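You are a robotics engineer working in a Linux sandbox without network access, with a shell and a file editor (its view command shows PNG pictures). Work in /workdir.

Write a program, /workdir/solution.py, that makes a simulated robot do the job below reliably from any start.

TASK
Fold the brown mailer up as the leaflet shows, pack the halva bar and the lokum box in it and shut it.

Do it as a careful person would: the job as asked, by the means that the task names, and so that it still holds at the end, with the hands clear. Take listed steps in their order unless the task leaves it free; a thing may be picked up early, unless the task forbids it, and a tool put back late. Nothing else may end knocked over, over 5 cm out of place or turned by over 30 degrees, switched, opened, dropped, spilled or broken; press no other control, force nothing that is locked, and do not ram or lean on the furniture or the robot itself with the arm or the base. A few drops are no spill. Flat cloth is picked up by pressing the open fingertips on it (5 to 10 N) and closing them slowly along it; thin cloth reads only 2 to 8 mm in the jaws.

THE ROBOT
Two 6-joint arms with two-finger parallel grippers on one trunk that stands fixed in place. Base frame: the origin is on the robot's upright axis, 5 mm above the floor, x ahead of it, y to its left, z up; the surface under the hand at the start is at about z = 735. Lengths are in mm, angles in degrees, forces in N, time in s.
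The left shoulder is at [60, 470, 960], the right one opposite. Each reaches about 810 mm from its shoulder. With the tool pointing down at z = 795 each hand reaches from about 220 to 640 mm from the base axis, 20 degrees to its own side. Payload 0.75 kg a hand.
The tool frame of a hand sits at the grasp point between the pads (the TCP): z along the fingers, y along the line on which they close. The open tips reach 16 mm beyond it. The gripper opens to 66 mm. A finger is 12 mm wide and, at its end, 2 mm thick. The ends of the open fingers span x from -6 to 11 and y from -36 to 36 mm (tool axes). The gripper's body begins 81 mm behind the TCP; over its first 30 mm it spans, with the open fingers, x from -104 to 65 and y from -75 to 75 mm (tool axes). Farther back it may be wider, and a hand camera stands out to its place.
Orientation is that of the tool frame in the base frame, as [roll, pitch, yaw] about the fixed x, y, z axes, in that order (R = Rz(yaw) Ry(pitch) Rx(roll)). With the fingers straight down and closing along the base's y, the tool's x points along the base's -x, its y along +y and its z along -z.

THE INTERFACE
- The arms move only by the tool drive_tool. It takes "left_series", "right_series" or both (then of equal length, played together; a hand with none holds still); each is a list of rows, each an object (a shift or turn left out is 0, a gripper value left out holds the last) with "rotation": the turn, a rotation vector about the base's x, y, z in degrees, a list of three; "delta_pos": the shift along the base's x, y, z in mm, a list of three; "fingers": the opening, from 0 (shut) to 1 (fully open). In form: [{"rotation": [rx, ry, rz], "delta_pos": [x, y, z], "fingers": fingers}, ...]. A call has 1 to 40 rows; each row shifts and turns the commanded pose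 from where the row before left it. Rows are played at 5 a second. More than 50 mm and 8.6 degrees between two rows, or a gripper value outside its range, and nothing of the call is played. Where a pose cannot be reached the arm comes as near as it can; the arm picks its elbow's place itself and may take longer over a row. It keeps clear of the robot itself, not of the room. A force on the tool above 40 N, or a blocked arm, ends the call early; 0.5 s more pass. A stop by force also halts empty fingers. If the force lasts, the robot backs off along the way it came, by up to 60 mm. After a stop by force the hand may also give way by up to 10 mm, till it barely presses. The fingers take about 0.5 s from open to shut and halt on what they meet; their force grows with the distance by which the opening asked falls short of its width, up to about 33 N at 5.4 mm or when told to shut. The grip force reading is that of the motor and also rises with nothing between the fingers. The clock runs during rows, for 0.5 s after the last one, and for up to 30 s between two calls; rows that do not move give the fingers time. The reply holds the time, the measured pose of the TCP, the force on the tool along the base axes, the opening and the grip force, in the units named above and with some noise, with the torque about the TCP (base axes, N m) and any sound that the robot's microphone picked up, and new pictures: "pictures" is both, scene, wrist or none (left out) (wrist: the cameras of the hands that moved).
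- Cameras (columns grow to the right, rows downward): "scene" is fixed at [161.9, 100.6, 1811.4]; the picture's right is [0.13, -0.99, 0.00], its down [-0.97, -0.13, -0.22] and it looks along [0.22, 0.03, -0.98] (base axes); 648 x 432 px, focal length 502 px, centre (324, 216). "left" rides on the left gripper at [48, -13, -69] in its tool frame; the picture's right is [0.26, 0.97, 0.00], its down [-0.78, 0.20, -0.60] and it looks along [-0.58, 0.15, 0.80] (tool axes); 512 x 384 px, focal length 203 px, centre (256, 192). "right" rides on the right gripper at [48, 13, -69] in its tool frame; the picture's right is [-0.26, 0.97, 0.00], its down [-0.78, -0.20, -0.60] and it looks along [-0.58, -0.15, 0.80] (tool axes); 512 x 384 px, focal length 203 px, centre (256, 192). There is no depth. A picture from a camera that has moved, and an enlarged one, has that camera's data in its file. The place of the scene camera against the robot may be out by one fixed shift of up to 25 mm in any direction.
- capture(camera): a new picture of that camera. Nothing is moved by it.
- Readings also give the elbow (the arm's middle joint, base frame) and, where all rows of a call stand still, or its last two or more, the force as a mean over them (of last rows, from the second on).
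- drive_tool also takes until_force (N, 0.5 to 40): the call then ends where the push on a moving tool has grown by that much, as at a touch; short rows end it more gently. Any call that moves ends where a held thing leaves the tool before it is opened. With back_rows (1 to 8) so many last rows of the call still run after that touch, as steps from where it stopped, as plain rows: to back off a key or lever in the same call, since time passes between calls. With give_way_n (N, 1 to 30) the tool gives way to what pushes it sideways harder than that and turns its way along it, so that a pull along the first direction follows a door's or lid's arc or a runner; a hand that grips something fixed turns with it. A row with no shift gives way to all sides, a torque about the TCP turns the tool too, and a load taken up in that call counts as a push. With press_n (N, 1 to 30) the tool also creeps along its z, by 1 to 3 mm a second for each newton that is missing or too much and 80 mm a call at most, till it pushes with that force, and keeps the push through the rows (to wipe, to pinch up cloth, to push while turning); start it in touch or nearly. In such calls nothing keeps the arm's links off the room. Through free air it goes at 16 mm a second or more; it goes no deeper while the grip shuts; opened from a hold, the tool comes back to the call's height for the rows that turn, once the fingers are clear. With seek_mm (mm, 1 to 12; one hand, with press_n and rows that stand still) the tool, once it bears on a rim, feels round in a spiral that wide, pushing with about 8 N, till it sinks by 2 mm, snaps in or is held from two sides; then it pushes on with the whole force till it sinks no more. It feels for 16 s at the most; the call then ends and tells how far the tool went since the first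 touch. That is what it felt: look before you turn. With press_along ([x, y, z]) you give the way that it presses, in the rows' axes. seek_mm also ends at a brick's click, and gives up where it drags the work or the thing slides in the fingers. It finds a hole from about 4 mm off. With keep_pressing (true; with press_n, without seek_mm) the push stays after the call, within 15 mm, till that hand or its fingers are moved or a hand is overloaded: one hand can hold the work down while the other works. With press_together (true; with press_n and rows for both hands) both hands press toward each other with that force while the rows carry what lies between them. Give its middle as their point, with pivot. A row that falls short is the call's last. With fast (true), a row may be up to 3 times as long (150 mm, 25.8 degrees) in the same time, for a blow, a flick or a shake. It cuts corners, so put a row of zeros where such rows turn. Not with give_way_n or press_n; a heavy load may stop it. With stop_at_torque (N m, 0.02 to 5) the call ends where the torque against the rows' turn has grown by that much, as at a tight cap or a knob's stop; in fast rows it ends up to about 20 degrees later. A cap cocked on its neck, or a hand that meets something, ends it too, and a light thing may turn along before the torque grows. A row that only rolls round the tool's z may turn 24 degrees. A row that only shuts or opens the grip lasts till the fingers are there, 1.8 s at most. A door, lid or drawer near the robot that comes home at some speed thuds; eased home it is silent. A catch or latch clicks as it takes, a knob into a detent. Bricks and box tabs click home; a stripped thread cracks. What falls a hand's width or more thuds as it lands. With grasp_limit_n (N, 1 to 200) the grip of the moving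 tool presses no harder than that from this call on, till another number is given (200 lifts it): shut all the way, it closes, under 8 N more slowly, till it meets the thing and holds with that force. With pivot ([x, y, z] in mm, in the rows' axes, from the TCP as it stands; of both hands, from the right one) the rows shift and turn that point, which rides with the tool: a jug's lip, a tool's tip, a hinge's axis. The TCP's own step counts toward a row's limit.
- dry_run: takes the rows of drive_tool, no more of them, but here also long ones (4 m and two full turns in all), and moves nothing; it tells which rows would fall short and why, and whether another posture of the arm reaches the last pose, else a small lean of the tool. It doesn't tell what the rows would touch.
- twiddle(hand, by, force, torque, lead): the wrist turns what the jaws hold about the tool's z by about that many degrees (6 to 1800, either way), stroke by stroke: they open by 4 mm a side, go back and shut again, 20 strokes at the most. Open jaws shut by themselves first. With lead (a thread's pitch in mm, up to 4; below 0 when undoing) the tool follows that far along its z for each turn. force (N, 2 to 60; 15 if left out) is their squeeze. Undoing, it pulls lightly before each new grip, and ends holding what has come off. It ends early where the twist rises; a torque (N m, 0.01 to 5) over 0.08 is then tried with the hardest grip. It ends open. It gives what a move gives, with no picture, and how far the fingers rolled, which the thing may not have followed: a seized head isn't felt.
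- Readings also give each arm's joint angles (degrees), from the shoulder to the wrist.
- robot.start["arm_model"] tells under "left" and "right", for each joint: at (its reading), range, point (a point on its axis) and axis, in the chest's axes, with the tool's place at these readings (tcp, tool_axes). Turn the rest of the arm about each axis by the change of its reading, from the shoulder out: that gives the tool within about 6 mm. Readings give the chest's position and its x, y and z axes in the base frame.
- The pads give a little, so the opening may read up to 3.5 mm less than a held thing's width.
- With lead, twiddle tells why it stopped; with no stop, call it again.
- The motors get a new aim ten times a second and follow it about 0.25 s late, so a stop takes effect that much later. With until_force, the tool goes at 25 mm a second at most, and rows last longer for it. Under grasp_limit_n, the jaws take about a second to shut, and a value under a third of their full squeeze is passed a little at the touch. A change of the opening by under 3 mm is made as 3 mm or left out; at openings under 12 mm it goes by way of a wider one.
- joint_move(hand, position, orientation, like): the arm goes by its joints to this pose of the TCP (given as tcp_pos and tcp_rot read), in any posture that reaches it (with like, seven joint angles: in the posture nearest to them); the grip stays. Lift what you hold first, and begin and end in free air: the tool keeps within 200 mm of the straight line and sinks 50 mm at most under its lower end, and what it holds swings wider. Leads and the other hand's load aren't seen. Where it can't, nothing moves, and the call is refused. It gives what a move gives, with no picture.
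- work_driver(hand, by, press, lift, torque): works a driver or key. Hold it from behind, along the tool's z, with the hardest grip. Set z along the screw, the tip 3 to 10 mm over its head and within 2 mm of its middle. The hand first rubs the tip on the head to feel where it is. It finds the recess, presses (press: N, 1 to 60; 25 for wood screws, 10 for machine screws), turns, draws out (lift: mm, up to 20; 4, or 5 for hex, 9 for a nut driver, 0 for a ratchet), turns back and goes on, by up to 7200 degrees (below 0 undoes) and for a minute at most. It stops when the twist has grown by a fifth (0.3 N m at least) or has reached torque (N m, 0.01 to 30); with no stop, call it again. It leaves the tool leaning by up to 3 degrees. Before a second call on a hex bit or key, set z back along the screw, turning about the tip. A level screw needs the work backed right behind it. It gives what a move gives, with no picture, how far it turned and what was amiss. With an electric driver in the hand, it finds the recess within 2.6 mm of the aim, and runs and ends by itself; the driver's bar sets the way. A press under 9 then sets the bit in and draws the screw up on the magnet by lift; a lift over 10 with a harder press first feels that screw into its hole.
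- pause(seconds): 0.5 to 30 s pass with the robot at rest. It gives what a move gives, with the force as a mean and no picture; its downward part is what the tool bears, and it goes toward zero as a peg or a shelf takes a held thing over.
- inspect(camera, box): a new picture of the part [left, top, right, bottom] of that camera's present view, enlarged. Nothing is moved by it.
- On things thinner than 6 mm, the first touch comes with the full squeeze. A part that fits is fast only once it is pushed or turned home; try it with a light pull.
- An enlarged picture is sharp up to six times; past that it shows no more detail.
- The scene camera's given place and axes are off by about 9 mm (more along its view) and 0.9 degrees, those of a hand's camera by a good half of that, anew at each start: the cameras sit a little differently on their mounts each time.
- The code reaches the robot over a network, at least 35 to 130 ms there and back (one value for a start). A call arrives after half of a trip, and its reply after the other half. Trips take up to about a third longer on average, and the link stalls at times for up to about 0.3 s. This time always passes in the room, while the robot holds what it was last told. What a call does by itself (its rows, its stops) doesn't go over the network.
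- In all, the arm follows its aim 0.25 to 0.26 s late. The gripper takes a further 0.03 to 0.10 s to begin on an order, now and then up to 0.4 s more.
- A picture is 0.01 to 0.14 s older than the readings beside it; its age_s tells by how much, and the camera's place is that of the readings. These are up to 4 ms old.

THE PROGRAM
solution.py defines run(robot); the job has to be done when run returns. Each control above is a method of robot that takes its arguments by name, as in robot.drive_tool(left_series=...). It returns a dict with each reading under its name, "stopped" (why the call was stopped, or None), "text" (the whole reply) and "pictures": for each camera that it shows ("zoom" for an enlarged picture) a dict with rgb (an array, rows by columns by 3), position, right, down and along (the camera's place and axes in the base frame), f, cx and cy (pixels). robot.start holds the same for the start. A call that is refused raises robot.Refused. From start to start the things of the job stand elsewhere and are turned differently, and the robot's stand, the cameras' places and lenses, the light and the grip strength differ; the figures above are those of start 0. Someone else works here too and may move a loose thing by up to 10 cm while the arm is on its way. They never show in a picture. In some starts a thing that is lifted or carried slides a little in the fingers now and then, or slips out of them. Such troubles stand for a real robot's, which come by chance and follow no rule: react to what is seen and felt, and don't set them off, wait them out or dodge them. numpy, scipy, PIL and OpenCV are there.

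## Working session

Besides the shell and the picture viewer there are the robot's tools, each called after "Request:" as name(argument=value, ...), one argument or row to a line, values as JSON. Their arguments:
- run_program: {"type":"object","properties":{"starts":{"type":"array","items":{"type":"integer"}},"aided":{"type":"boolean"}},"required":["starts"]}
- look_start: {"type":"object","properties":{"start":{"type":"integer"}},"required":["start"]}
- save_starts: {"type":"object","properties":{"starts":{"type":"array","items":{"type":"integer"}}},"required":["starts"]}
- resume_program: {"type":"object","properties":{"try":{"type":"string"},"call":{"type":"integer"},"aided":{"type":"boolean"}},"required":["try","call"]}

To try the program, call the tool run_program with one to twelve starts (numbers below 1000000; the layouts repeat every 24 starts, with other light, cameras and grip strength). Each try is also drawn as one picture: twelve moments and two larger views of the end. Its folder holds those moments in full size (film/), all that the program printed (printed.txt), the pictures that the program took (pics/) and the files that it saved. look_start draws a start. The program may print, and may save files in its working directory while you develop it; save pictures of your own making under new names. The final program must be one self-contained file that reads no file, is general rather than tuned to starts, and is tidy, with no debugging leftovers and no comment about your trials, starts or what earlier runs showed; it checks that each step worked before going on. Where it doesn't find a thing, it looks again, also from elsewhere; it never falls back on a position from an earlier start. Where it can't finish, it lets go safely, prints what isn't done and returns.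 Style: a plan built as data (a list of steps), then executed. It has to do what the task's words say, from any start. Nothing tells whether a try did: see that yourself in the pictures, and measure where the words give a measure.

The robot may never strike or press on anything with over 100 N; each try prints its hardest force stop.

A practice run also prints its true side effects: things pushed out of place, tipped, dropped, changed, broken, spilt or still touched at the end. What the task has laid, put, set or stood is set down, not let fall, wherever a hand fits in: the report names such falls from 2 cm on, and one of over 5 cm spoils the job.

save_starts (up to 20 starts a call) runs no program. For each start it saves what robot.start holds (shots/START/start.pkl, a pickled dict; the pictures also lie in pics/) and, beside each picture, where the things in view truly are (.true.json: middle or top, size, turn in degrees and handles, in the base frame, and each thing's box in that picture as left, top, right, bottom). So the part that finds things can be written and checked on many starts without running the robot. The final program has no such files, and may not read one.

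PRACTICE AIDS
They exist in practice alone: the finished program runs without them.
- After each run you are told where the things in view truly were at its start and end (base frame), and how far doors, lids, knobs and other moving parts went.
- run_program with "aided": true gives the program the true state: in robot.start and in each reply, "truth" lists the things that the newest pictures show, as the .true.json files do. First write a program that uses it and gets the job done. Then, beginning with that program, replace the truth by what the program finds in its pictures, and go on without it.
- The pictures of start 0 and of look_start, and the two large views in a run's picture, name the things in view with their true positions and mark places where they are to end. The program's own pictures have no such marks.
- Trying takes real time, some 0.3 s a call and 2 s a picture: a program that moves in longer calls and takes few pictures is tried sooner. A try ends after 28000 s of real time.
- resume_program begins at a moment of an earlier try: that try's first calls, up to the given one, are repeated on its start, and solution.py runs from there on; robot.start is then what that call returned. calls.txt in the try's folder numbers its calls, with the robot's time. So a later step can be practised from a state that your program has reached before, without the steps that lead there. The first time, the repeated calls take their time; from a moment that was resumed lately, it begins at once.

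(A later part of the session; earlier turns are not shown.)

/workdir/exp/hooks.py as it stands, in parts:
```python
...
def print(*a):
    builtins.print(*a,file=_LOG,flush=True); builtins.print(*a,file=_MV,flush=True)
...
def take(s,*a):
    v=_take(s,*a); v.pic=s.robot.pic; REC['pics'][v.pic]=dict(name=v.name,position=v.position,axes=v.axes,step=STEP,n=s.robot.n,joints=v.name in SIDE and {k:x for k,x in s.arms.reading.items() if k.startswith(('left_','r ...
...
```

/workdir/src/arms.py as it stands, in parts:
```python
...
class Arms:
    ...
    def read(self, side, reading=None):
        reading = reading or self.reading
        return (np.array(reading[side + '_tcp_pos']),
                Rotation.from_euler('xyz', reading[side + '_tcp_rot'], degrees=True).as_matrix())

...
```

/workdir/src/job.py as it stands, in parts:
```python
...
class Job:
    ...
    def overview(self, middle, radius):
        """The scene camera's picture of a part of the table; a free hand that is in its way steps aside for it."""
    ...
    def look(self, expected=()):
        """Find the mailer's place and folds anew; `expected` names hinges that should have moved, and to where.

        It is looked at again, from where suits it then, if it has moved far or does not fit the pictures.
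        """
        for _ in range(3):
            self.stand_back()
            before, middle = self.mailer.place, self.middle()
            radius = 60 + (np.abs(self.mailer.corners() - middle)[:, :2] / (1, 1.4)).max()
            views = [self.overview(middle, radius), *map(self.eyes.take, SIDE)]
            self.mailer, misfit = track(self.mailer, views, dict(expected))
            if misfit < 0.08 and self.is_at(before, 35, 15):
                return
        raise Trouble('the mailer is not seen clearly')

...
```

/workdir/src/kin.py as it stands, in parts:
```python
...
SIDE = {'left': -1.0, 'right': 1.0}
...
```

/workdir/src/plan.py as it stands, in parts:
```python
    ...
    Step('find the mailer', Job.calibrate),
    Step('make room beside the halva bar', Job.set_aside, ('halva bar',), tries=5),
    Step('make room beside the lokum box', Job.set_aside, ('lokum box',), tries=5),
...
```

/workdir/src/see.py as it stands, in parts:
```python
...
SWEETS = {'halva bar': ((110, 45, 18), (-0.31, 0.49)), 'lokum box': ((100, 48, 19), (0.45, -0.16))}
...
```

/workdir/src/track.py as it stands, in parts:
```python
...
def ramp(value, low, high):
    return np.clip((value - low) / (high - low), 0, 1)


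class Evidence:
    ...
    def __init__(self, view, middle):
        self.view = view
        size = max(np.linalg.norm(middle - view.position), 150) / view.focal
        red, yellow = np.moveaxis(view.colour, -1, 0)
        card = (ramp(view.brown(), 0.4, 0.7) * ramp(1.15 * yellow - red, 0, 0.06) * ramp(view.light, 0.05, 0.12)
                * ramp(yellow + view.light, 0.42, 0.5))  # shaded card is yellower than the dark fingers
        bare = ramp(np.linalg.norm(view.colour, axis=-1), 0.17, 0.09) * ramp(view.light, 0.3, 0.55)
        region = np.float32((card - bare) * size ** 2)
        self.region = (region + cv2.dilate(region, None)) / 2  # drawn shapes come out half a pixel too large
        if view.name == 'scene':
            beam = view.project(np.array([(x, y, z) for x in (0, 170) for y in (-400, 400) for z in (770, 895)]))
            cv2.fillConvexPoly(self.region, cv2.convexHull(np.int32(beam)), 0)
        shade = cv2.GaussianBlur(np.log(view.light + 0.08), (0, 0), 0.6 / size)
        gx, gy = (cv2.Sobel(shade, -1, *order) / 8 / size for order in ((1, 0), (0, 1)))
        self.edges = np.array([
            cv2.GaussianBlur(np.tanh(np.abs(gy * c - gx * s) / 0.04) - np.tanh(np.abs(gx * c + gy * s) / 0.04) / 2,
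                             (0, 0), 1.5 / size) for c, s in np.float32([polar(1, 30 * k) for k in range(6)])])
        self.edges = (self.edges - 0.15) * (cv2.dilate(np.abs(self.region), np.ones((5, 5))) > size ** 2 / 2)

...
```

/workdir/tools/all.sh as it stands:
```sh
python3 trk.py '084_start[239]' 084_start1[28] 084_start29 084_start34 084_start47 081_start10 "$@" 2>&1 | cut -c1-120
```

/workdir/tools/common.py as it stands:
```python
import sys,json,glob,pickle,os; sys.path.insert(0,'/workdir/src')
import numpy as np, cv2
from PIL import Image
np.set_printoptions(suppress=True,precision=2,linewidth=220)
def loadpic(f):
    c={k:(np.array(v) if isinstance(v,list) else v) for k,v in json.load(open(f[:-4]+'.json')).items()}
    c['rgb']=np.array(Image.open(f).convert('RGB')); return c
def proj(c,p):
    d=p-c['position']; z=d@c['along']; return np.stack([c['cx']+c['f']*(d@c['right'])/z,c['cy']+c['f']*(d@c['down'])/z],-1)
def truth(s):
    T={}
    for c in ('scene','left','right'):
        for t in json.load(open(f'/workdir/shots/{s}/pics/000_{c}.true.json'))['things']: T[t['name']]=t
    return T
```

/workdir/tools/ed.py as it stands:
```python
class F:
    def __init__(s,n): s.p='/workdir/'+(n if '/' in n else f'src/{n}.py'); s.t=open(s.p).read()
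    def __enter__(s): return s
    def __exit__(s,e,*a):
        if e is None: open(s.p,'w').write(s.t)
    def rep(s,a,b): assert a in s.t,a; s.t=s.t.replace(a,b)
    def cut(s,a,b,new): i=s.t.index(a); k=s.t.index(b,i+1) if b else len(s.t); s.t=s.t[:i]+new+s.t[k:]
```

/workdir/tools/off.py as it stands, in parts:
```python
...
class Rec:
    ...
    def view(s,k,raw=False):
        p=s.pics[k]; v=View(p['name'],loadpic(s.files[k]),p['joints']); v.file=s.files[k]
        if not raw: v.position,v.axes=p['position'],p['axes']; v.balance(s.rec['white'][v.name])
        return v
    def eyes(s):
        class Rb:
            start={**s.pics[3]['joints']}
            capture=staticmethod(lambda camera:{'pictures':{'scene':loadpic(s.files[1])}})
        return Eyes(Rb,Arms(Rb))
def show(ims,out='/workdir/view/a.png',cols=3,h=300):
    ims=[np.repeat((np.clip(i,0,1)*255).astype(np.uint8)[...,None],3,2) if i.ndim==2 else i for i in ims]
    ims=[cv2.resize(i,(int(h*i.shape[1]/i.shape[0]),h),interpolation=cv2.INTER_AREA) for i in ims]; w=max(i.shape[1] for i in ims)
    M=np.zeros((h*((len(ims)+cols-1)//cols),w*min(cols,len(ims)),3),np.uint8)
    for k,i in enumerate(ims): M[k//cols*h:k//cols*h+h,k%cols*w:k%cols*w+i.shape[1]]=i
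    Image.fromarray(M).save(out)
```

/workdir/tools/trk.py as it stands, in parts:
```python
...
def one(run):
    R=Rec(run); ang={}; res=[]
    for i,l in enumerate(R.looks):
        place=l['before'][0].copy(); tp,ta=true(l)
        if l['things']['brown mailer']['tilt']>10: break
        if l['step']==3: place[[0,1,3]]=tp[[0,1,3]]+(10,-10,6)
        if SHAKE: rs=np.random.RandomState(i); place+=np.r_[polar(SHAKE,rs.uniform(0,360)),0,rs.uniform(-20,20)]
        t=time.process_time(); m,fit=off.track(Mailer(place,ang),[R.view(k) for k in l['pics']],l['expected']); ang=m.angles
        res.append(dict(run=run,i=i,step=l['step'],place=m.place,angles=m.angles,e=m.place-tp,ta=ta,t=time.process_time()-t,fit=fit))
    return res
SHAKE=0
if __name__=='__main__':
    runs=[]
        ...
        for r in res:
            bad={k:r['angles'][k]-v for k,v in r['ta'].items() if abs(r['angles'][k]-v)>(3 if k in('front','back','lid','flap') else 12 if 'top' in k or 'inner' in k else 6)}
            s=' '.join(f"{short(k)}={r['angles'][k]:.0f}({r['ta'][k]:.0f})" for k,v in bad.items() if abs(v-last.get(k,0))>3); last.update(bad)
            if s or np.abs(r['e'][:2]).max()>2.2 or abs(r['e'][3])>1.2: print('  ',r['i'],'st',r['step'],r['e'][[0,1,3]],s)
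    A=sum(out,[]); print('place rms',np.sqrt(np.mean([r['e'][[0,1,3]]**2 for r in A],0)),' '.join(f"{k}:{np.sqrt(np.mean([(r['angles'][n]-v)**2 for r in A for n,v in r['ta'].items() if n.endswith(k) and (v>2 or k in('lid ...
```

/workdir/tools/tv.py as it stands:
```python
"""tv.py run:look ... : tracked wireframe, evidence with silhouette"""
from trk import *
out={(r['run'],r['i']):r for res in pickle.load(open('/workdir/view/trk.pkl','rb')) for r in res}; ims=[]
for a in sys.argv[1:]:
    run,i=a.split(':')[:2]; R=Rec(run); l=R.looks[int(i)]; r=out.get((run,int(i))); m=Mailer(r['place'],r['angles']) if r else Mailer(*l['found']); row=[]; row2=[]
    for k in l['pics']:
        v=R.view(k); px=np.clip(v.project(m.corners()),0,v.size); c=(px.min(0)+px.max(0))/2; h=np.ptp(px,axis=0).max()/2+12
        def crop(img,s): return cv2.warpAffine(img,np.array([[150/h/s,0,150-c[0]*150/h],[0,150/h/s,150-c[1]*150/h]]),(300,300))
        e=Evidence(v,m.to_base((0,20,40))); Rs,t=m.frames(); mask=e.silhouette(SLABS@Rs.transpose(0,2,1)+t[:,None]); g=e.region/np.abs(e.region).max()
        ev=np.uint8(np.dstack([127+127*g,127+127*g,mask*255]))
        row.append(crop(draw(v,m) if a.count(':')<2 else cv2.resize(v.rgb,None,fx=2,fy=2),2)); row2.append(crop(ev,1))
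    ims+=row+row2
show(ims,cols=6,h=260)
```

```bash
cd /workdir/tools; python3 - <<'E'
from off import *
for d in sorted(glob.glob('../runs/091_*')):
    R=Rec(d.split('/')[-1]); print(R.name,[(i,*(round(l['found'][1][k]) for k in('back','lid','flap','front'))) for i,l in enumerate(R.looks) if l['step']==20])
print({k:round(v) for k,v in Rec('091_start102').looks[17]['found'][1].items()})
E
python3 tv.py 091_start102:17 091_start101:25 091_start101:25:raw
```

```text
091_start100 [(31, 90, 45, 54, 90), (32, 90, 45, 54, 90), (33, 92, 47, 56, 89), (34, 92, 47, 56, 89), (35, 90, 50, 56, 89)]
091_start101 [(25, 91, 81, 88, 89), (26, 90, 88, 88, 89)]
091_start102 []
091_start104 []
091_start107 []
091_start111 [(26, 91, 87, 95, 89)]
091_start112 [(27, 90, 88, 88, 89)]
091_start113 [(27, 91, 87, 88, 92)]
091_start115 [(25, 90, 91, 85, 89)]
091_start116 [(25, 92, 84, 88, 90)]
091_start96 [(26, 90, 90, 84, 88)]
091_start97 [(25, 91, 85, 87, 91)]
{'floor': 0, 'front': 90, 'back': 87, 'lid': 0, 'flap': -1, 'left front ear': 84, 'left back ear': 89, 'left wing': 0, 'left outer': 64, 'left top': 92, 'left inner': 4, 'right front ear': 89, 'right back ear': 87, 'right wing': 0, 'right outer': 43, 'right top': 0, 'right inner': 0}
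```

View /workdir/view/a.png

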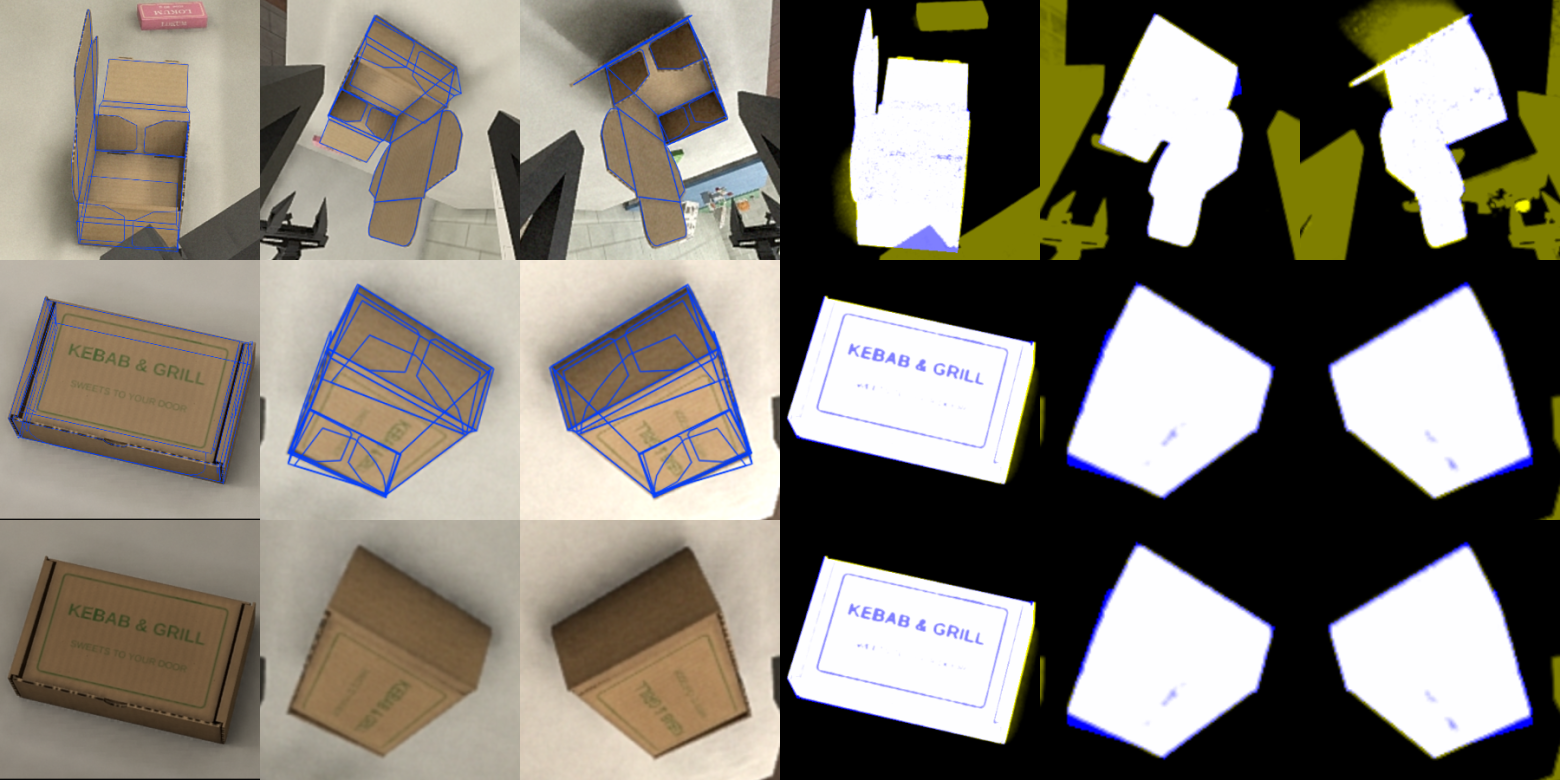

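```bash
cd /workdir && PYTHONPATH=tools python3 - <<'E'
from ed import F
with F('track') as f:
    f.rep("(card - bare)","(card - KA * bare)")
    f.rep("(self.edges - 0.15)","(self.edges - KB)")
    f.t+="\nKA,KB=3,.15\n"
with F('tools/trk.py') as f:
    f.rep("12 if 'top' in k or 'inner' in k else 6)","12 if 'top' in k or 'inner' in k or 'ear' in k else 6)")
    f.rep("np.abs(r['e'][:2]).max()>2.2 or abs(r['e'][3])>1.2","np.abs(r['e'][:2]).max()>3 or abs(r['e'][3])>1.5")
E
cd tools; echo "python3 trk.py '084_start9' 084_start18 084_start34 '091_start10[012]' '091_start11[136]' 091_start97 \"\$@\" 2>&1 | cut -c1-120" > all.sh; sh all.sh; sh all.sh KA=4 KB=.25
```

```text
084_start9 0.9s misfit (0.032, 8)
   24 st 18 [-0.   0.3  0.5] RWi=84(91)
   27 st 21 [ 0.5 -0.1  0.2] lid=87(91)
084_start18 1.0s misfit (0.036, 16)
   5 st 4 [1.2 2.9 0. ] front=9(5)
   6 st 4 [2.2 3.5 0.3] 
   10 st 8 [ 0.8  4.4 -1.3] lid=-3(1)
084_start34 1.0s misfit (0.039, 19)
   18 st 13 [-1.  -0.1 -0.8] LTo=85(70) LIn=95(107)
   25 st 19 [-0.7 -0.3 -0.6] flap=-7(-3)
091_start100 1.1s misfit (0.079, 22)
091_start101 1.1s misfit (0.067, 16)
   6 st 4 [ 0.8  3.1 -0.3] 
   8 st 6 [0.5 3.8 0.1] 
091_start102 1.1s misfit (0.024, 20)
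   3 st 3 [ 3.5  0.1 -0.7] 
   5 st 4 [ 3.5  0.9 -0.3] 
   18 st 13 [-0.8  0.4  1. ] front=91(88)
   20 st 13 [-1.8  0.3  1.2] back=85(88)
091_start111 1.0s misfit (0.059, 11)
   10 st 7 [ 1.8 -1.   0.5] lid=5(1) flap=-8(-3)
091_start113 1.0s misfit (0.041, 11)
091_start116 1.0s misfit (0.087, 16)
091_start97 1.1s misfit (0.072, 16)
   25 st 20 [-1.1  0.4  0.1] lid=88(92)
place rms [1.  0.9 0.4] front:1.5 back:1.4 lid:1.1 flap:0.9 ear:1.1 outer:0.8 wing:2.0
084_start9 1.1s misfit (0.042, 8)
   24 st 18 [-0.   0.3  0.5] RWi=84(91)
   27 st 21 [ 0.5 -0.1  0.2] lid=87(91)
084_start18 1.0s misfit (0.058, 16)
   5 st 4 [1.3 3.  0. ] front=9(5)
   6 st 4 [1.9 4.2 0.3] 
   8 st 6 [ 1.8  5.1 -0.1] 
   10 st 8 [-0.2  0.1 -0.5] lid=-3(1)
084_start34 1.0s misfit (0.047, 19)
   18 st 13 [-1.   0.6 -0.8] LTo=85(70) LIn=95(107)
   25 st 19 [-0.8 -0.3 -0.5] flap=-7(-3)
091_start100 0.9s misfit (0.102, 22)
091_start101 1.0s misfit (0.085, 16)
   5 st 4 [ 0.5  2.9 -0.3] front=6(3)
   6 st 4 [ 1.4  3.4 -0.5] 
   8 st 6 [ 0.8  3.9 -0.2] 
   10 st 8 [-2.2 -1.5 -0.2] back=77(73) lid=-3(1)
   22 st 17 [-0.4  0.8  0.1] RWi=81(92)
091_start102 1.0s misfit (0.033, 18)
   3 st 3 [ 3.5  0.1 -0.7] 
   5 st 4 [ 3.4  0.8 -0.3] 
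   6 st 4 [ 3.2  0.4 -0.3] 
   9 st 7 [ 1.7 -0.5  0. ] lid=-2(1)
   20 st 13 [-0.3 -0.5  0.7] back=83(88) lid=6(1)
091_start111 1.0s misfit (0.076, 11)
   23 st 17 [ 1.1  0.5 -0.3] RWi=104(96)
091_start113 0.9s misfit (0.05, 11)
091_start116 1.0s misfit (0.111, 16)
   23 st 18 [ 1.1 -0.1  0.2] LWi=110(92)
091_start97 1.0s misfit (0.091, 16)
   25 st 20 [-1.   0.3  0.1] lid=88(92)
place rms [1.  0.9 0.4] front:1.4 back:1.4 lid:1.2 flap:1.0 ear:1.2 outer:0.9 wing:5.5
```

```bash
cd /workdir/tools; python3 tv.py 091_start116:16 084_start18:8 091_start102:20
```

```text
(no output)
```

View /workdir/view/a.png

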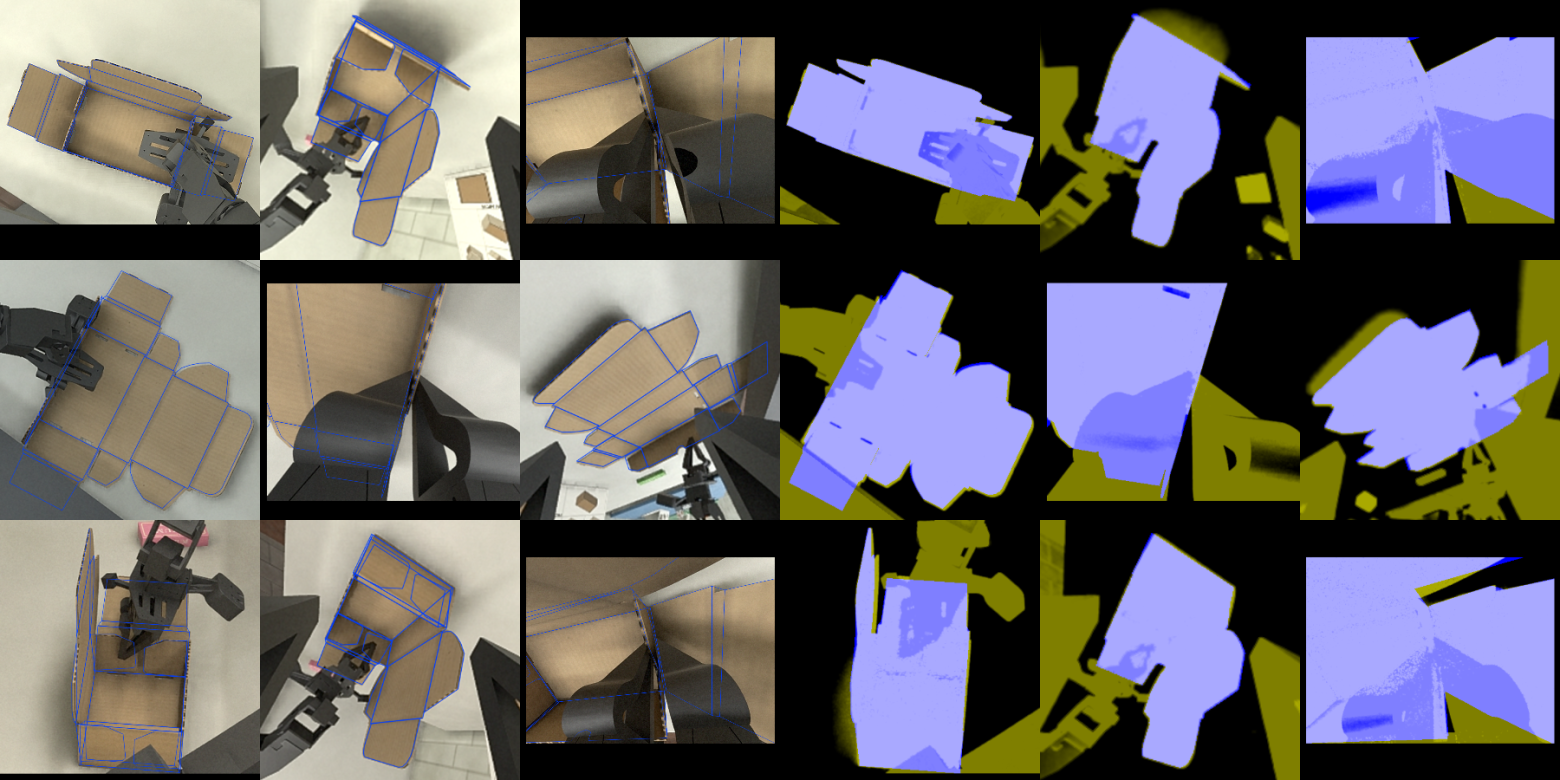

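```bash
cd /workdir && PYTHONPATH=tools python3 - <<'E'
from ed import F
with F('track') as f:
    f.rep("\nKA,KB=3,.15\n","")
    f.rep("(card - KA * bare)","(card - BARE_COST * bare)")
    f.rep("(self.edges - KB)","(self.edges - 0.15)")
    f.rep("EDGE_WORTH = 8.0 ","BARE_COST = 2.5  # for each square mm of card that is drawn over bare background\nEDGE_WORTH = 8.0 ")
    f.rep("""cv2.convexHull(np.int32(beam)), 0)
""","""cv2.convexHull(np.int32(beam)), 0)
        elif view.reading[view.name + '_width'] < 20:
            self.region[200:] = 0  # the hand's own shut fingers
""")
    f.rep("- inside.clip(None, 0).sum(), inside","- inside.clip(None, 0).sum() / BARE_COST, inside")
E
cd tools; sh all.sh
```

```text
084_start9 1.0s misfit (0.013, 18)
   24 st 18 [-0.   0.3  0.5] RWi=84(91)
   27 st 21 [ 0.5 -0.1  0.2] lid=86(91)
084_start18 1.1s misfit (0.019, 16)
   6 st 4 [2.2 3.5 0.3] 
   8 st 6 [ 1.9  3.7 -0.1] 
   10 st 8 [ 1.2  4.4 -1.1] front=94(90)
   16 st 13 [-0.1 -5.2  0. ] lid=6(0) back=83(89)
   28 st 21 [-0.   1.5 -0.2] lid=87(92)
084_start34 1.1s misfit (0.023, 19)
   18 st 13 [-1.  -0.1 -0.8] LTo=85(70) LIn=95(107)
   25 st 19 [-0.7 -0.3 -0.5] flap=-7(-3)
091_start100 1.0s misfit (0.017, 15)
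091_start101 1.0s misfit (0.021, 22)
   8 st 6 [0.2 3.1 0.1] 
091_start102 1.0s misfit (0.013, 18)
   3 st 3 [ 3.5  0.1 -0.7] 
   5 st 4 [ 3.5  0.9 -0.3] 
   17 st 13 [ 0.7  0.4 -0.1] front=91(88)
   18 st 13 [ 1.3 -5.1 -0.1] back=82(88) lid=7(1)
091_start111 1.0s misfit (0.014, 10)
091_start113 1.0s misfit (0.021, 11)
091_start116 1.0s misfit (0.017, 21)
091_start97 1.0s misfit (0.018, 22)
   25 st 20 [-0.3  0.4 -0.1] lid=85(92)
place rms [1.  1.  0.4] front:1.3 back:1.8 lid:1.3 flap:0.8 ear:1.0 outer:0.8 wing:2.1
```

```bash
cd /workdir/tools; cat > swt.py <<'E'
"""collect hand pictures that show a sweet; print fit quality"""
from off import *
import off
def collect():
    out=[]
    for d in sorted(glob.glob('../runs/084_*')+glob.glob('../runs/09[1-9]_*')):
        R=Rec(d.split('/')[-1]); used={k for l in R.looks for k in l['pics']}
        if len(R.looks)<3: continue
        n=0
        for k,p in R.pics.items():
            if p['step'] in(1,2,15,16,17) and k not in used and n<24: out.append((R,k)); n+=1
    return out
if __name__=='__main__':
    import matplotlib; matplotlib.use('Agg'); import matplotlib.pyplot as plt
    fig,ax=plt.subplots(2,4,figsize=(16,7))
    for j,(r,k) in enumerate((('091_start104',19),('091_start107',100))):
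        v=Rec(r).view(k); c=np.array(SWEETS['halva bar'][1]); s=np.s_[20:220,160:340]
        ax[j,0].imshow(v.rgb[s]); 
        for a,im,lo,hi in zip(ax[j,1:],(v.colour@c/(c@c),v.colour@[c[1],-c[0]]/(c@c),v.light),(-.2,-.4,0),(.6,.4,1.4)): fig.colorbar(a.imshow(im[s],vmin=lo,vmax=hi,cmap='turbo'))
    plt.tight_layout(); plt.savefig('../view/a.png',dpi=80)
E
python3 swt.py
```

```text
Traceback (most recent call last):
  File "/workdir/tools/swt.py", line 14, in <module>
    import matplotlib; matplotlib.use('Agg'); import matplotlib.pyplot as plt
    ^^^^^^^^^^^^^^^^^
ModuleNotFoundError: No module named 'matplotlib'
```

View /workdir/view/a.png

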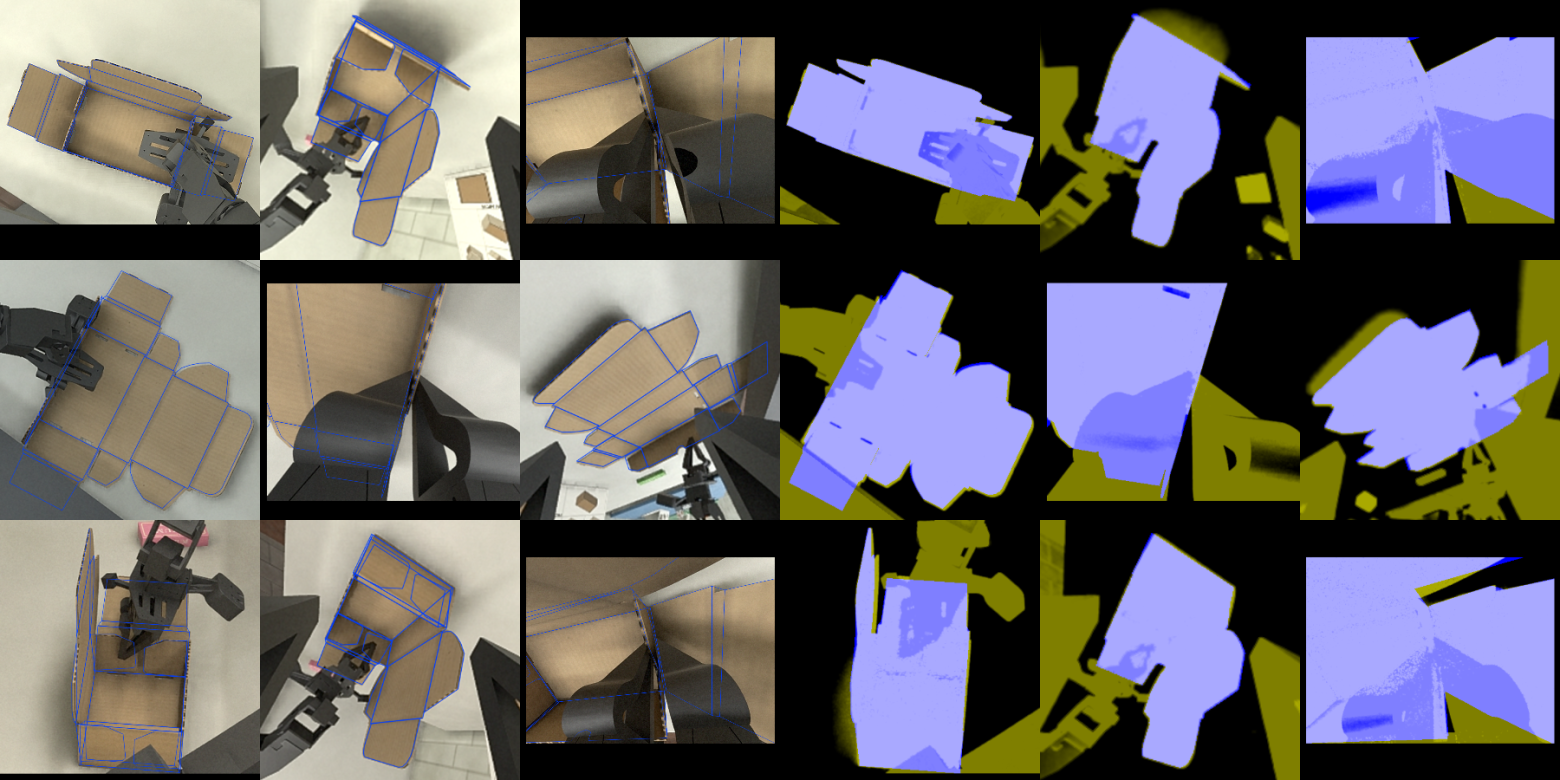

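```bash
cd /workdir && PYTHONPATH=tools python3 - <<'E'
from ed import F
with F('track') as f:
    f.rep("""        elif view.reading[view.name + '_width'] < 20:
            self.region[200:] = 0  # the hand's own shut fingers
""","")
with F('job') as f:
    f.rep("""            views = [self.overview(middle, radius), *map(self.eyes.take, SIDE)]
""","""            views = [self.overview(middle, radius)]
            views += [self.eyes.take(side) for side in SIDE if side not in self.arms.clamped]
""")
with F('tools/trk.py') as f:
    f.rep("[R.view(k) for k in l['pics']]","[R.view(k) for k in l['pics'] if not R.pics[k]['joints'] or R.pics[k]['joints'][R.pics[k]['name']+'_width']>20]")
with F('tools/swt.py') as f:
    f.cut("    import matplotlib",None,"""    ims=[]
    for j,(r,k) in enumerate((('091_start104',19),('091_start107',100))):
        v=Rec(r).view(k); c=np.array(SWEETS['halva bar'][1]); s=np.s_[20:220,160:340]
        ims.append(v.rgb[s])
        for im,lo,hi in zip((v.colour@c/(c@c),v.colour@[c[1],-c[0]]/(c@c),v.light),(-.2,-.4,0),(.6,.4,1.6)): ims.append(cv2.applyColorMap(np.uint8(255*ramp(im[s],lo,hi)),cv2.COLORMAP_TURBO)[...,::-1])
        for row in (150,160,170): print(np.round((v.colour@c/(c@c))[row,232:284:4],2),np.round(v.light[row,232:284:4],1))
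    show(ims,cols=4,h=300)
""")
E
cd tools; python3 trk.py '091_start10[0127]' '091_start11[12356]' '091_start9?' 084_start18 084_start34 084_start9 084_start47| cut -c1-120; python3 swt.py
```

```text
091_start100 0.9s misfit (0.02, 15)
   16 st 8 [-1.5  0.9 -0. ] front=86(90)
091_start101 0.9s misfit (0.026, 16)
   22 st 17 [-0.3  1.8  0.1] RWi=82(92)
091_start102 0.9s misfit (0.006, 14)
   3 st 3 [ 3.5  0.1 -0.7] 
   5 st 4 [ 3.5  0.9 -0.3] 
   16 st 13 [-0.   1.1 -0.4] front=90(86)
091_start107 0.8s misfit (0.011, 14)
   25 st 15 [ 0.8  1.2 -0. ] flap=-7(-4)
091_start111 0.9s misfit (0.016, 10)
   9 st 6 [ 1.1  1.1 -0.1] front=73(86)
   10 st 7 [ 1.1 -0.9  0.3] lid=4(1)
   11 st 8 [ 0.4 -0.1  0.2] front=73(90)
091_start112 0.9s misfit (0.011, 20)
   12 st 8 [-1.7  0.5 -0.1] front=85(89)
   21 st 14 [-0.3 -0.6 -0.7] flap=-7(-3)
091_start113 0.9s misfit (0.023, 20)
091_start115 1.0s misfit (0.029, 16)
091_start116 1.0s misfit (0.017, 21)
   23 st 18 [ 1.1 -0.1  0.2] LWi=100(92)
091_start96 0.9s misfit (0.015, 10)
091_start97 0.9s misfit (0.022, 16)
   25 st 20 [-0.3  0.4  0.1] lid=85(92)
084_start18 1.0s misfit (0.016, 10)
   6 st 4 [2.2 3.5 0.3] 
   10 st 8 [ 0.3  2.1 -0.6] front=95(90)
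   28 st 21 [-0.   1.2 -0.2] lid=87(92)
084_start34 0.9s misfit (0.031, 19)
   11 st 8 [-1.2  0.5 -0. ] front=85(89)
   18 st 13 [-1.   0.5 -0.8] LTo=85(70) LIn=95(107)
   20 st 14 [-0.7  0.3 -1.2] flap=-6(-3)
084_start9 0.9s misfit (0.017, 18)
   8 st 6 [ 0.2 -0.4 -0.1] front=82(86)
   10 st 8 [-0.4 -0.3  0.5] front=82(90)
   24 st 18 [-0.   0.3  0.5] RWi=83(91)
   27 st 21 [ 0.5 -0.1  0.2] lid=87(91)
084_start47 0.9s misfit (0.03, 17)
place rms [0.9 0.9 0.4] front:2.6 back:0.9 lid:1.0 flap:1.1 ear:1.1 outer:0.8 wing:3.4
[ 0.63  0.93  0.53  0.58  0.6   0.22  0.19  0.24  0.19  0.26  0.24  0.2  -0.  ] [0.9 0.8 0.9 0.9 0.9 1.1 1.1 1.1 1.2 1.1 1.2 0.9 0.9]
[ 0.84  0.43  0.55  0.52  0.34  0.16  0.14  0.2   0.27  0.22  0.25 -0.01  0.02] [0.8 1.1 0.9 0.9 1.  1.3 1.3 1.2 1.1 1.2 0.9 0.9 0.9]
[ 0.76  0.65  0.53  0.41  0.27  0.27  0.25  0.28  0.22  0.39 -0.02  0.    0.01] [0.9 0.9 0.9 1.  1.1 1.2 1.2 1.2 1.3 0.8 0.9 0.9 1. ]
[0.28 0.16 0.18 0.34 0.18 0.19 0.19 0.22 0.22 0.43 0.56 0.31 0.  ] [1.  1.1 0.9 0.3 0.3 0.3 0.3 0.3 0.3 0.2 0.2 0.3 0.7]
[ 0.17  0.13  0.35  0.22  0.16  0.19  0.17  0.16  0.28  0.52  0.51  0.1  -0.03] [1.1 1.1 0.4 0.2 0.3 0.3 0.3 0.3 0.2 0.2 0.2 0.3 0.9]
[ 0.13  0.21  0.3   0.21  0.23  0.22  0.19  0.28  0.61  0.45  0.18 -0.03 -0.03] [1.1 0.8 0.3 0.3 0.2 0.2 0.2 0.2 0.2 0.2 0.4 0.8 0.9]
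```

View /workdir/view/a.png

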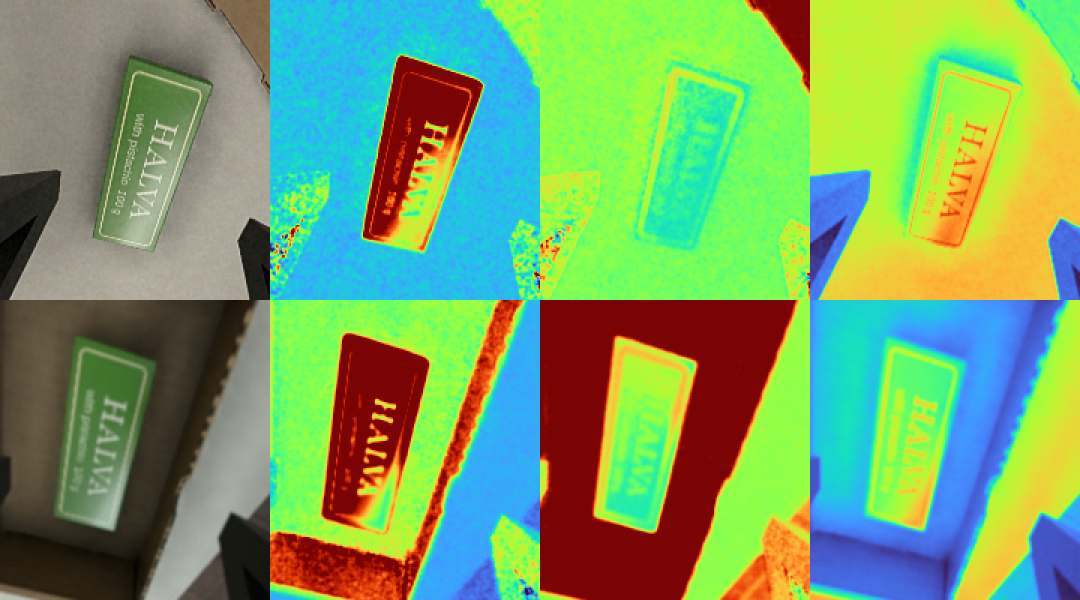

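```bash
cd /workdir; sed -n '/== 4/,/== 6/p' runs/091_start100/moves.txt | grep -v "^[0-9]*$\|track time" | cut -c1-130 | head -48; for s in 96 97 101 102 107 111 112 113 115 116; do echo $s $(sed -n '/== 4/,/== 6/p' runs/091_start$s/out.txt | grep -o "front=[0-9]*\|flap=[0-9]*"); done
```

```text
== 4 lift the edge of the front wall (call 110, 191.8 s)
111 l [ -36.1 -126.2   20.7] e[-1.1 -2.2  3.2] F[ 1.4 -1.6  2.6] w65.9
112 l [ -34.2 -122.2    2.9] e[ 0.8  1.8 -0.6] F[ 1.9 -1.7  3.5] w65.9
113 l [ -35.  -120.8   -2.2] e[ 0.   2.2 -0.7] F[ 4.8 -6.4 24.5] w65.6
   ! 114 stopped in row 1 (left hand): the force on the tool passed its limit at 40 N (the readings are from after the stop); the 
lift the edge of the front wall: stopped in row 1 (left hand): the force on the tool passed its limit at 40 N (the readings are fr
115 l [ -37.  -115.5   -2.1] e[-1.7  2.5 -0.2] F[ 1.6 -2.5 -4.6] w54.5
117 r [  44.3 -184.2  190.7] e[0.  0.8 4.9] F[-3.  -4.8 -3.1] w65.9
118 l [-31.  -98.1 107.6] e[ 5.3 -4.4  8.4] F[-0.3  1.  -5.7] w65.6
119 l [-111.7  302.5  188.6] e[3.1 0.7 5.1] F[-3.8 -4.1 -1.2] w65.6
122  T  [341  67 751 -19]  
123 l [ -39.2 -126.1   18.4] e[-4.2 -2.1  0.9] F[-0.6  1.4  3.3] w65.6
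124 l [ -31.8 -123.9    5.3] e[3.2 0.1 1.8] F[-9.4  7.9  2.5] w65.6
125 l [ -32.7 -124.6    4.7] e[ 2.3 -0.7  1.2] F[-0.6 -0.   2.6] w65.6
126 l [ -35.8 -123.3    2. ] e[-0.8  0.7 -1.5] F[ 1.8 -0.4  3.7] w65.6
127 l [ -36.3 -122.3   -2.1] e[-1.3  0.7 -0.6] F[-0.6  1.1 26.4] w65.6
128 clamp left (26, np.float64(54.46646317244719)) 58.6 13.0
129 l [-37.1 -62.8   2. ] e[-2.1 -0.9 -0.4] F[ 3.6 -3.4 18.4] w52.7
130 l [-37.3 -62.8   1.4] e[-2.3 -0.9 -0.6] F[-5.2  6.4  8.8] w54.3
132 l [-37.8 -62.6  88.6] e[-2.8 -0.7 -2.2] F[-8.9  9.4  0.2] w65.9
133 l [-119.2  301.7  180.2] e[-1.2  5.4 -3.3] F[-5.2 -4.2 -1.6] w65.9
136  T  [341  66 751 -19]  front=6
137 l [ -37.9 -129.6   21. ] e[-2.9 -5.9  3.5] F[ 1.4 -2.4  3.1] w65.9
138 l [ -30.6 -120.2    3.7] e[4.4 3.4 0.2] F[ 0.7 -1.9  3.6] w65.9
139 l [ -37.6 -124.6    3. ] e[-2.6 -1.  -0.5] F[-1.8  3.   2.7] w65.9
140 l [ -36.2 -124.1    1.7] e[-1.2 -0.4 -1.8] F[-7.2  7.4  2.8] w65.9
141 l [ -35.1 -123.2   -2.1] e[-0.1 -0.5 -0.6] F[ 6.6 -9.7 25.4] w65.9
142 clamp left (26, np.float64(54.13161828276596)) 58.6 13.1
143 l [-34.8 -63.1   2.3] e[ 0.2 -2.4  0. ] F[ 0.6 -0.2 20.1] w51.8
144 l [-34.3 -62.6   1.2] e[ 0.7 -1.9 -0.4] F[-9.5  8.5 14.1] w53.5
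146 l [-33.4 -62.3  90.2] e[ 1.6 -1.6 -0.6] F[-9.1 11.5 -0.7] w65.9
147 l [-121.4  298.5  181.1] e[-1.8  1.2 -2.4] F[-5.1 -4.6 -1.1] w65.9
150  T  [341  64 751 -19]  
151 l [ -35.1 -125.5   21.2] e[-0.1 -2.1  3.7] F[ 1.7 -2.3  2.4] w65.9
152 l [ -36.  -124.3    2.9] e[-1.  -0.9 -0.6] F[ 0.7 -1.1  2.6] w65.9
153 l [ -36.  -123.5   -2.1] e[-1.  -1.  -0.6] F[-0.2 -1.8 25. ] w65.6
154 clamp left (26, np.float64(53.93561826875806)) 58.6 16.2
155 l [-35.6 -62.2   1.8] e[-0.6 -1.  -0.2] F[-0.4 -1.2 20.2] w52.1
156 l [-35.  -62.2   1. ] e[-0.  -1.1 -0.5] F[-8.5  8.8 14.4] w53.5
158 l [-33.  -61.   88.6] e[ 2.   0.2 -1.9] F[-8.6 10.4  0.2] w65.9
159 l [-117.8  301.9  183.6] e[1.7 2.6 0.1] F[-4.1 -3.6 -2.3] w65.9
162  T  [341  63 751 -19]  front=8
163 l [ -37.8 -125.1   17.7] e[-2.8 -1.7  0.2] F[ 2.4 -1.1  2.2] w65.9
164 l [ -32.  -122.4    5.3] e[3.  1.  1.8] F[-9.1  8.1  2.2] w65.9
165 l [ -33.  -123.5    3.7] e[ 2.  -0.1  0.2] F[ 3.1 -2.   2.5] w65.9
166 l [ -34.2 -122.3   -1.9] e[ 0.8  0.2 -0.4] F[ 6.3 -7.9 21.2] w65.3
167 clamp left (26, np.float64(53.93561826875806)) 58.1 13.4
168 l [-35.3 -60.6   1.9] e[-0.3 -0.6 -0.3] F[ 2.1 -1.8 17.4] w52.1
96 front=12 front=26 flap=26
97 front=11 front=26 flap=26
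101 front=3 front=24 flap=26
102 front=4 front=25 flap=26
107 front=5 front=26 flap=26
111 front=2 front=19 front=27 flap=26
112 front=3 front=25 flap=27
113 front=5 front=24 flap=26
115 front=4 front=26 flap=26
116 front=5 front=25 flap=27
```

```bash
cd /workdir; python3 - <<'E'
import glob,re
for d in sorted(glob.glob('runs/091_*')):
    L=open(d+'/moves.txt').read().split('\n'); step=0
    for i,l in enumerate(L):
        if l.startswith('=='): step=int(l.split()[1])
        if step in(4,5) and 'clamp' in l:
            nums=lambda s:[float(x) for x in re.findall(r'-?\d+\.\d*',s)]
            a,c=nums(L[i-1]),nums(l); j=i+1
            while '!' in L[j]: j+=1
            b=nums(L[j]); T=next(x for x in L[j:] if ' T ' in x)
            print(d[-3:],step,l.split()[2][0],f"outer {abs(a[1])-(120 if step==4 else 289.5):5.1f} z{a[2]:5.1f} F{a[8]:3.0f} Fy{a[7]:4.0f}| cmd {c[0]:.1f} w {c[1]} f {c[2]:4.1f} | inner {abs(b[1])-(59 if step==4 else 234.5):5.1f} z {b[2]:4.1f} w {b[-1]}",*re.findall('front=\\d+|flap=\\d+',T), re.findall(r'row \d+',L[i+1]))
E
```

```text
100 4 l outer   2.3 z -2.1 F 26 Fy   1| cmd 54.5 w 58.6 f 13.0 | inner   3.8 z  2.0 w 52.7 front=6 []
100 4 l outer   3.2 z -2.1 F 25 Fy -10| cmd 54.1 w 58.6 f 13.1 | inner   4.1 z  2.3 w 51.8 []
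100 4 l outer   3.5 z -2.1 F 25 Fy  -2| cmd 53.9 w 58.6 f 16.2 | inner   3.2 z  1.8 w 52.1 front=8 []
100 4 l outer   2.3 z -1.9 F 21 Fy  -8| cmd 53.9 w 58.1 f 13.4 | inner   1.6 z  1.9 w 52.1 []
100 4 l outer   4.5 z -2.1 F 20 Fy  -8| cmd 53.8 w 58.3 f 16.2 | inner   4.7 z  2.3 w 51.8 []
100 4 l outer   3.5 z -2.2 F 22 Fy   3| cmd 53.8 w 57.5 f 12.9 | inner  -0.3 z  4.3 w 54.3 front=27 []
100 5 l outer   4.0 z -1.7 F 26 Fy   3| cmd 48.5 w 56.4 f 25.2 | inner   2.0 z  3.3 w 51.0 flap=26 []
101 4 r outer   2.2 z -2.6 F 24 Fy  -4| cmd 54.5 w 61.0 f 15.1 | inner   0.7 z  2.3 w 52.3 front=3 []
101 4 r outer   5.0 z -2.6 F 22 Fy  -4| cmd 54.3 w 57.9 f 10.3 | inner   2.1 z  3.0 w 57.5 front=24 []
101 5 r outer   3.9 z -0.3 F 34 Fy   1| cmd 48.5 w 53.4 f 13.5 | inner   4.8 z  4.1 w 51.6 flap=26 []
102 4 r outer   3.1 z -2.3 F 22 Fy  -7| cmd 54.5 w 58.5 f 13.1 | inner   2.4 z  2.2 w 53.0 front=4 []
102 4 r outer   5.2 z -2.1 F 20 Fy  -0| cmd 54.2 w 58.5 f 16.1 | inner   3.3 z  4.0 w 56.2 front=25 []
102 5 r outer   2.9 z -1.5 F 27 Fy   2| cmd 48.5 w 57.0 f 22.5 | inner   2.2 z  3.9 w 50.0 flap=26 []
107 4 r outer   3.9 z -0.9 F 26 Fy  -5| cmd 54.5 w 58.2 f 12.9 | inner   5.1 z  2.8 w 53.0 front=5 []
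107 4 r outer   4.7 z -1.0 F 20 Fy  -5| cmd 54.4 w 58.4 f 14.1 | inner   3.9 z  4.5 w 56.0 front=26 []
107 5 r outer   1.9 z -2.0 F 26 Fy   1| cmd 48.5 w 51.8 f 10.5 | inner   2.2 z  3.2 w 51.0 flap=26 []
111 4 l outer   3.8 z -0.5 F 22 Fy  -3| cmd 54.5 w 58.2 f 12.3 | inner   5.3 z  3.1 w 52.5 front=2 []
111 4 l outer   4.0 z -0.5 F 20 Fy  -4| cmd 54.5 w 58.5 f 12.4 | inner   3.1 z  3.2 w 52.8 front=19 []
111 4 l outer  -0.9 z -0.9 F 27 Fy   3| cmd 51.6 w 55.6 f 12.9 | inner   2.6 z  3.3 w 52.5 front=27 []
111 5 l outer   4.2 z -2.1 F 23 Fy   1| cmd 48.5 w 51.7 f  9.6 | inner   1.5 z  3.2 w 51.0 flap=26 []
112 4 l outer   2.2 z -0.9 F 24 Fy  -3| cmd 54.5 w 61.9 f 21.4 | inner   1.3 z  3.1 w 52.2 front=3 []
112 4 l outer   2.8 z -1.0 F 23 Fy  -5| cmd 54.4 w 58.9 f 13.8 | inner   1.3 z  4.5 w 56.9 front=25 []
112 5 l outer   2.8 z  0.6 F 30 Fy   2| cmd 48.5 w 52.4 f 11.0 | inner   3.5 z  5.5 w 51.1 flap=27 []
113 4 r outer   2.6 z -2.4 F 22 Fy  -4| cmd 54.5 w 58.6 f 12.6 | inner   3.1 z  1.7 w 52.8 front=5 []
113 4 r outer   3.8 z -2.6 F 24 Fy   2| cmd 54.2 w 58.6 f 13.4 | inner   3.4 z  3.3 w 56.3 front=24 []
113 5 r outer   3.2 z -2.0 F 24 Fy   0| cmd 48.5 w 53.9 f 17.8 | inner   3.3 z  3.2 w 51.0 flap=26 []
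115 4 r outer   4.3 z -2.6 F 16 Fy   1| cmd 54.5 w 58.6 f 11.2 | inner   3.3 z  2.7 w 52.6 front=4 []
115 4 r outer   0.4 z -2.5 F 24 Fy   1| cmd 54.4 w 58.6 f 11.5 | inner  -1.0 z  2.9 w 57.3 front=26 []
115 5 r outer   4.4 z -0.9 F 27 Fy   1| cmd 48.5 w 53.3 f 14.7 | inner   4.0 z  3.8 w 51.0 flap=26 []
116 4 r outer   2.9 z -2.3 F 23 Fy  -3| cmd 54.5 w 57.7 f  8.0 | inner   2.8 z  2.1 w 52.3 front=5 []
116 4 r outer   1.3 z -2.3 F 21 Fy  -6| cmd 54.1 w 58.5 f 11.4 | inner  -0.2 z  3.2 w 56.9 front=25 []
116 5 r outer   5.2 z -1.8 F 23 Fy   1| cmd 48.5 w 54.6 f 15.8 | inner   3.7 z  3.4 w 51.1 flap=27 []
t96 4 l outer   2.8 z -1.4 F 24 Fy   5| cmd 54.5 w 61.4 f 18.8 | inner   0.7 z  2.8 w 52.4 front=12 []
t96 4 l outer   1.6 z -1.2 F 24 Fy  -6| cmd 52.8 w 59.7 f 20.2 | inner   0.9 z  3.5 w 55.1 front=26 []
t96 5 l outer   2.8 z -0.4 F 25 Fy   1| cmd 48.5 w 53.6 f 14.7 | inner   2.5 z  4.1 w 51.7 flap=26 []
t97 4 r outer   4.7 z -1.0 F 26 Fy   1| cmd 54.5 w 58.5 f 13.4 | inner   6.5 z  2.8 w 52.6 front=11 []
t97 4 r outer   3.2 z -1.0 F 24 Fy  -1| cmd 53.4 w 57.2 f 13.4 | inner   3.6 z  3.8 w 55.4 front=26 []
t97 5 r outer   4.2 z -2.2 F 27 Fy   1| cmd 48.5 w 56.1 f 24.2 | inner   1.0 z  2.4 w 51.7 flap=26 []
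```

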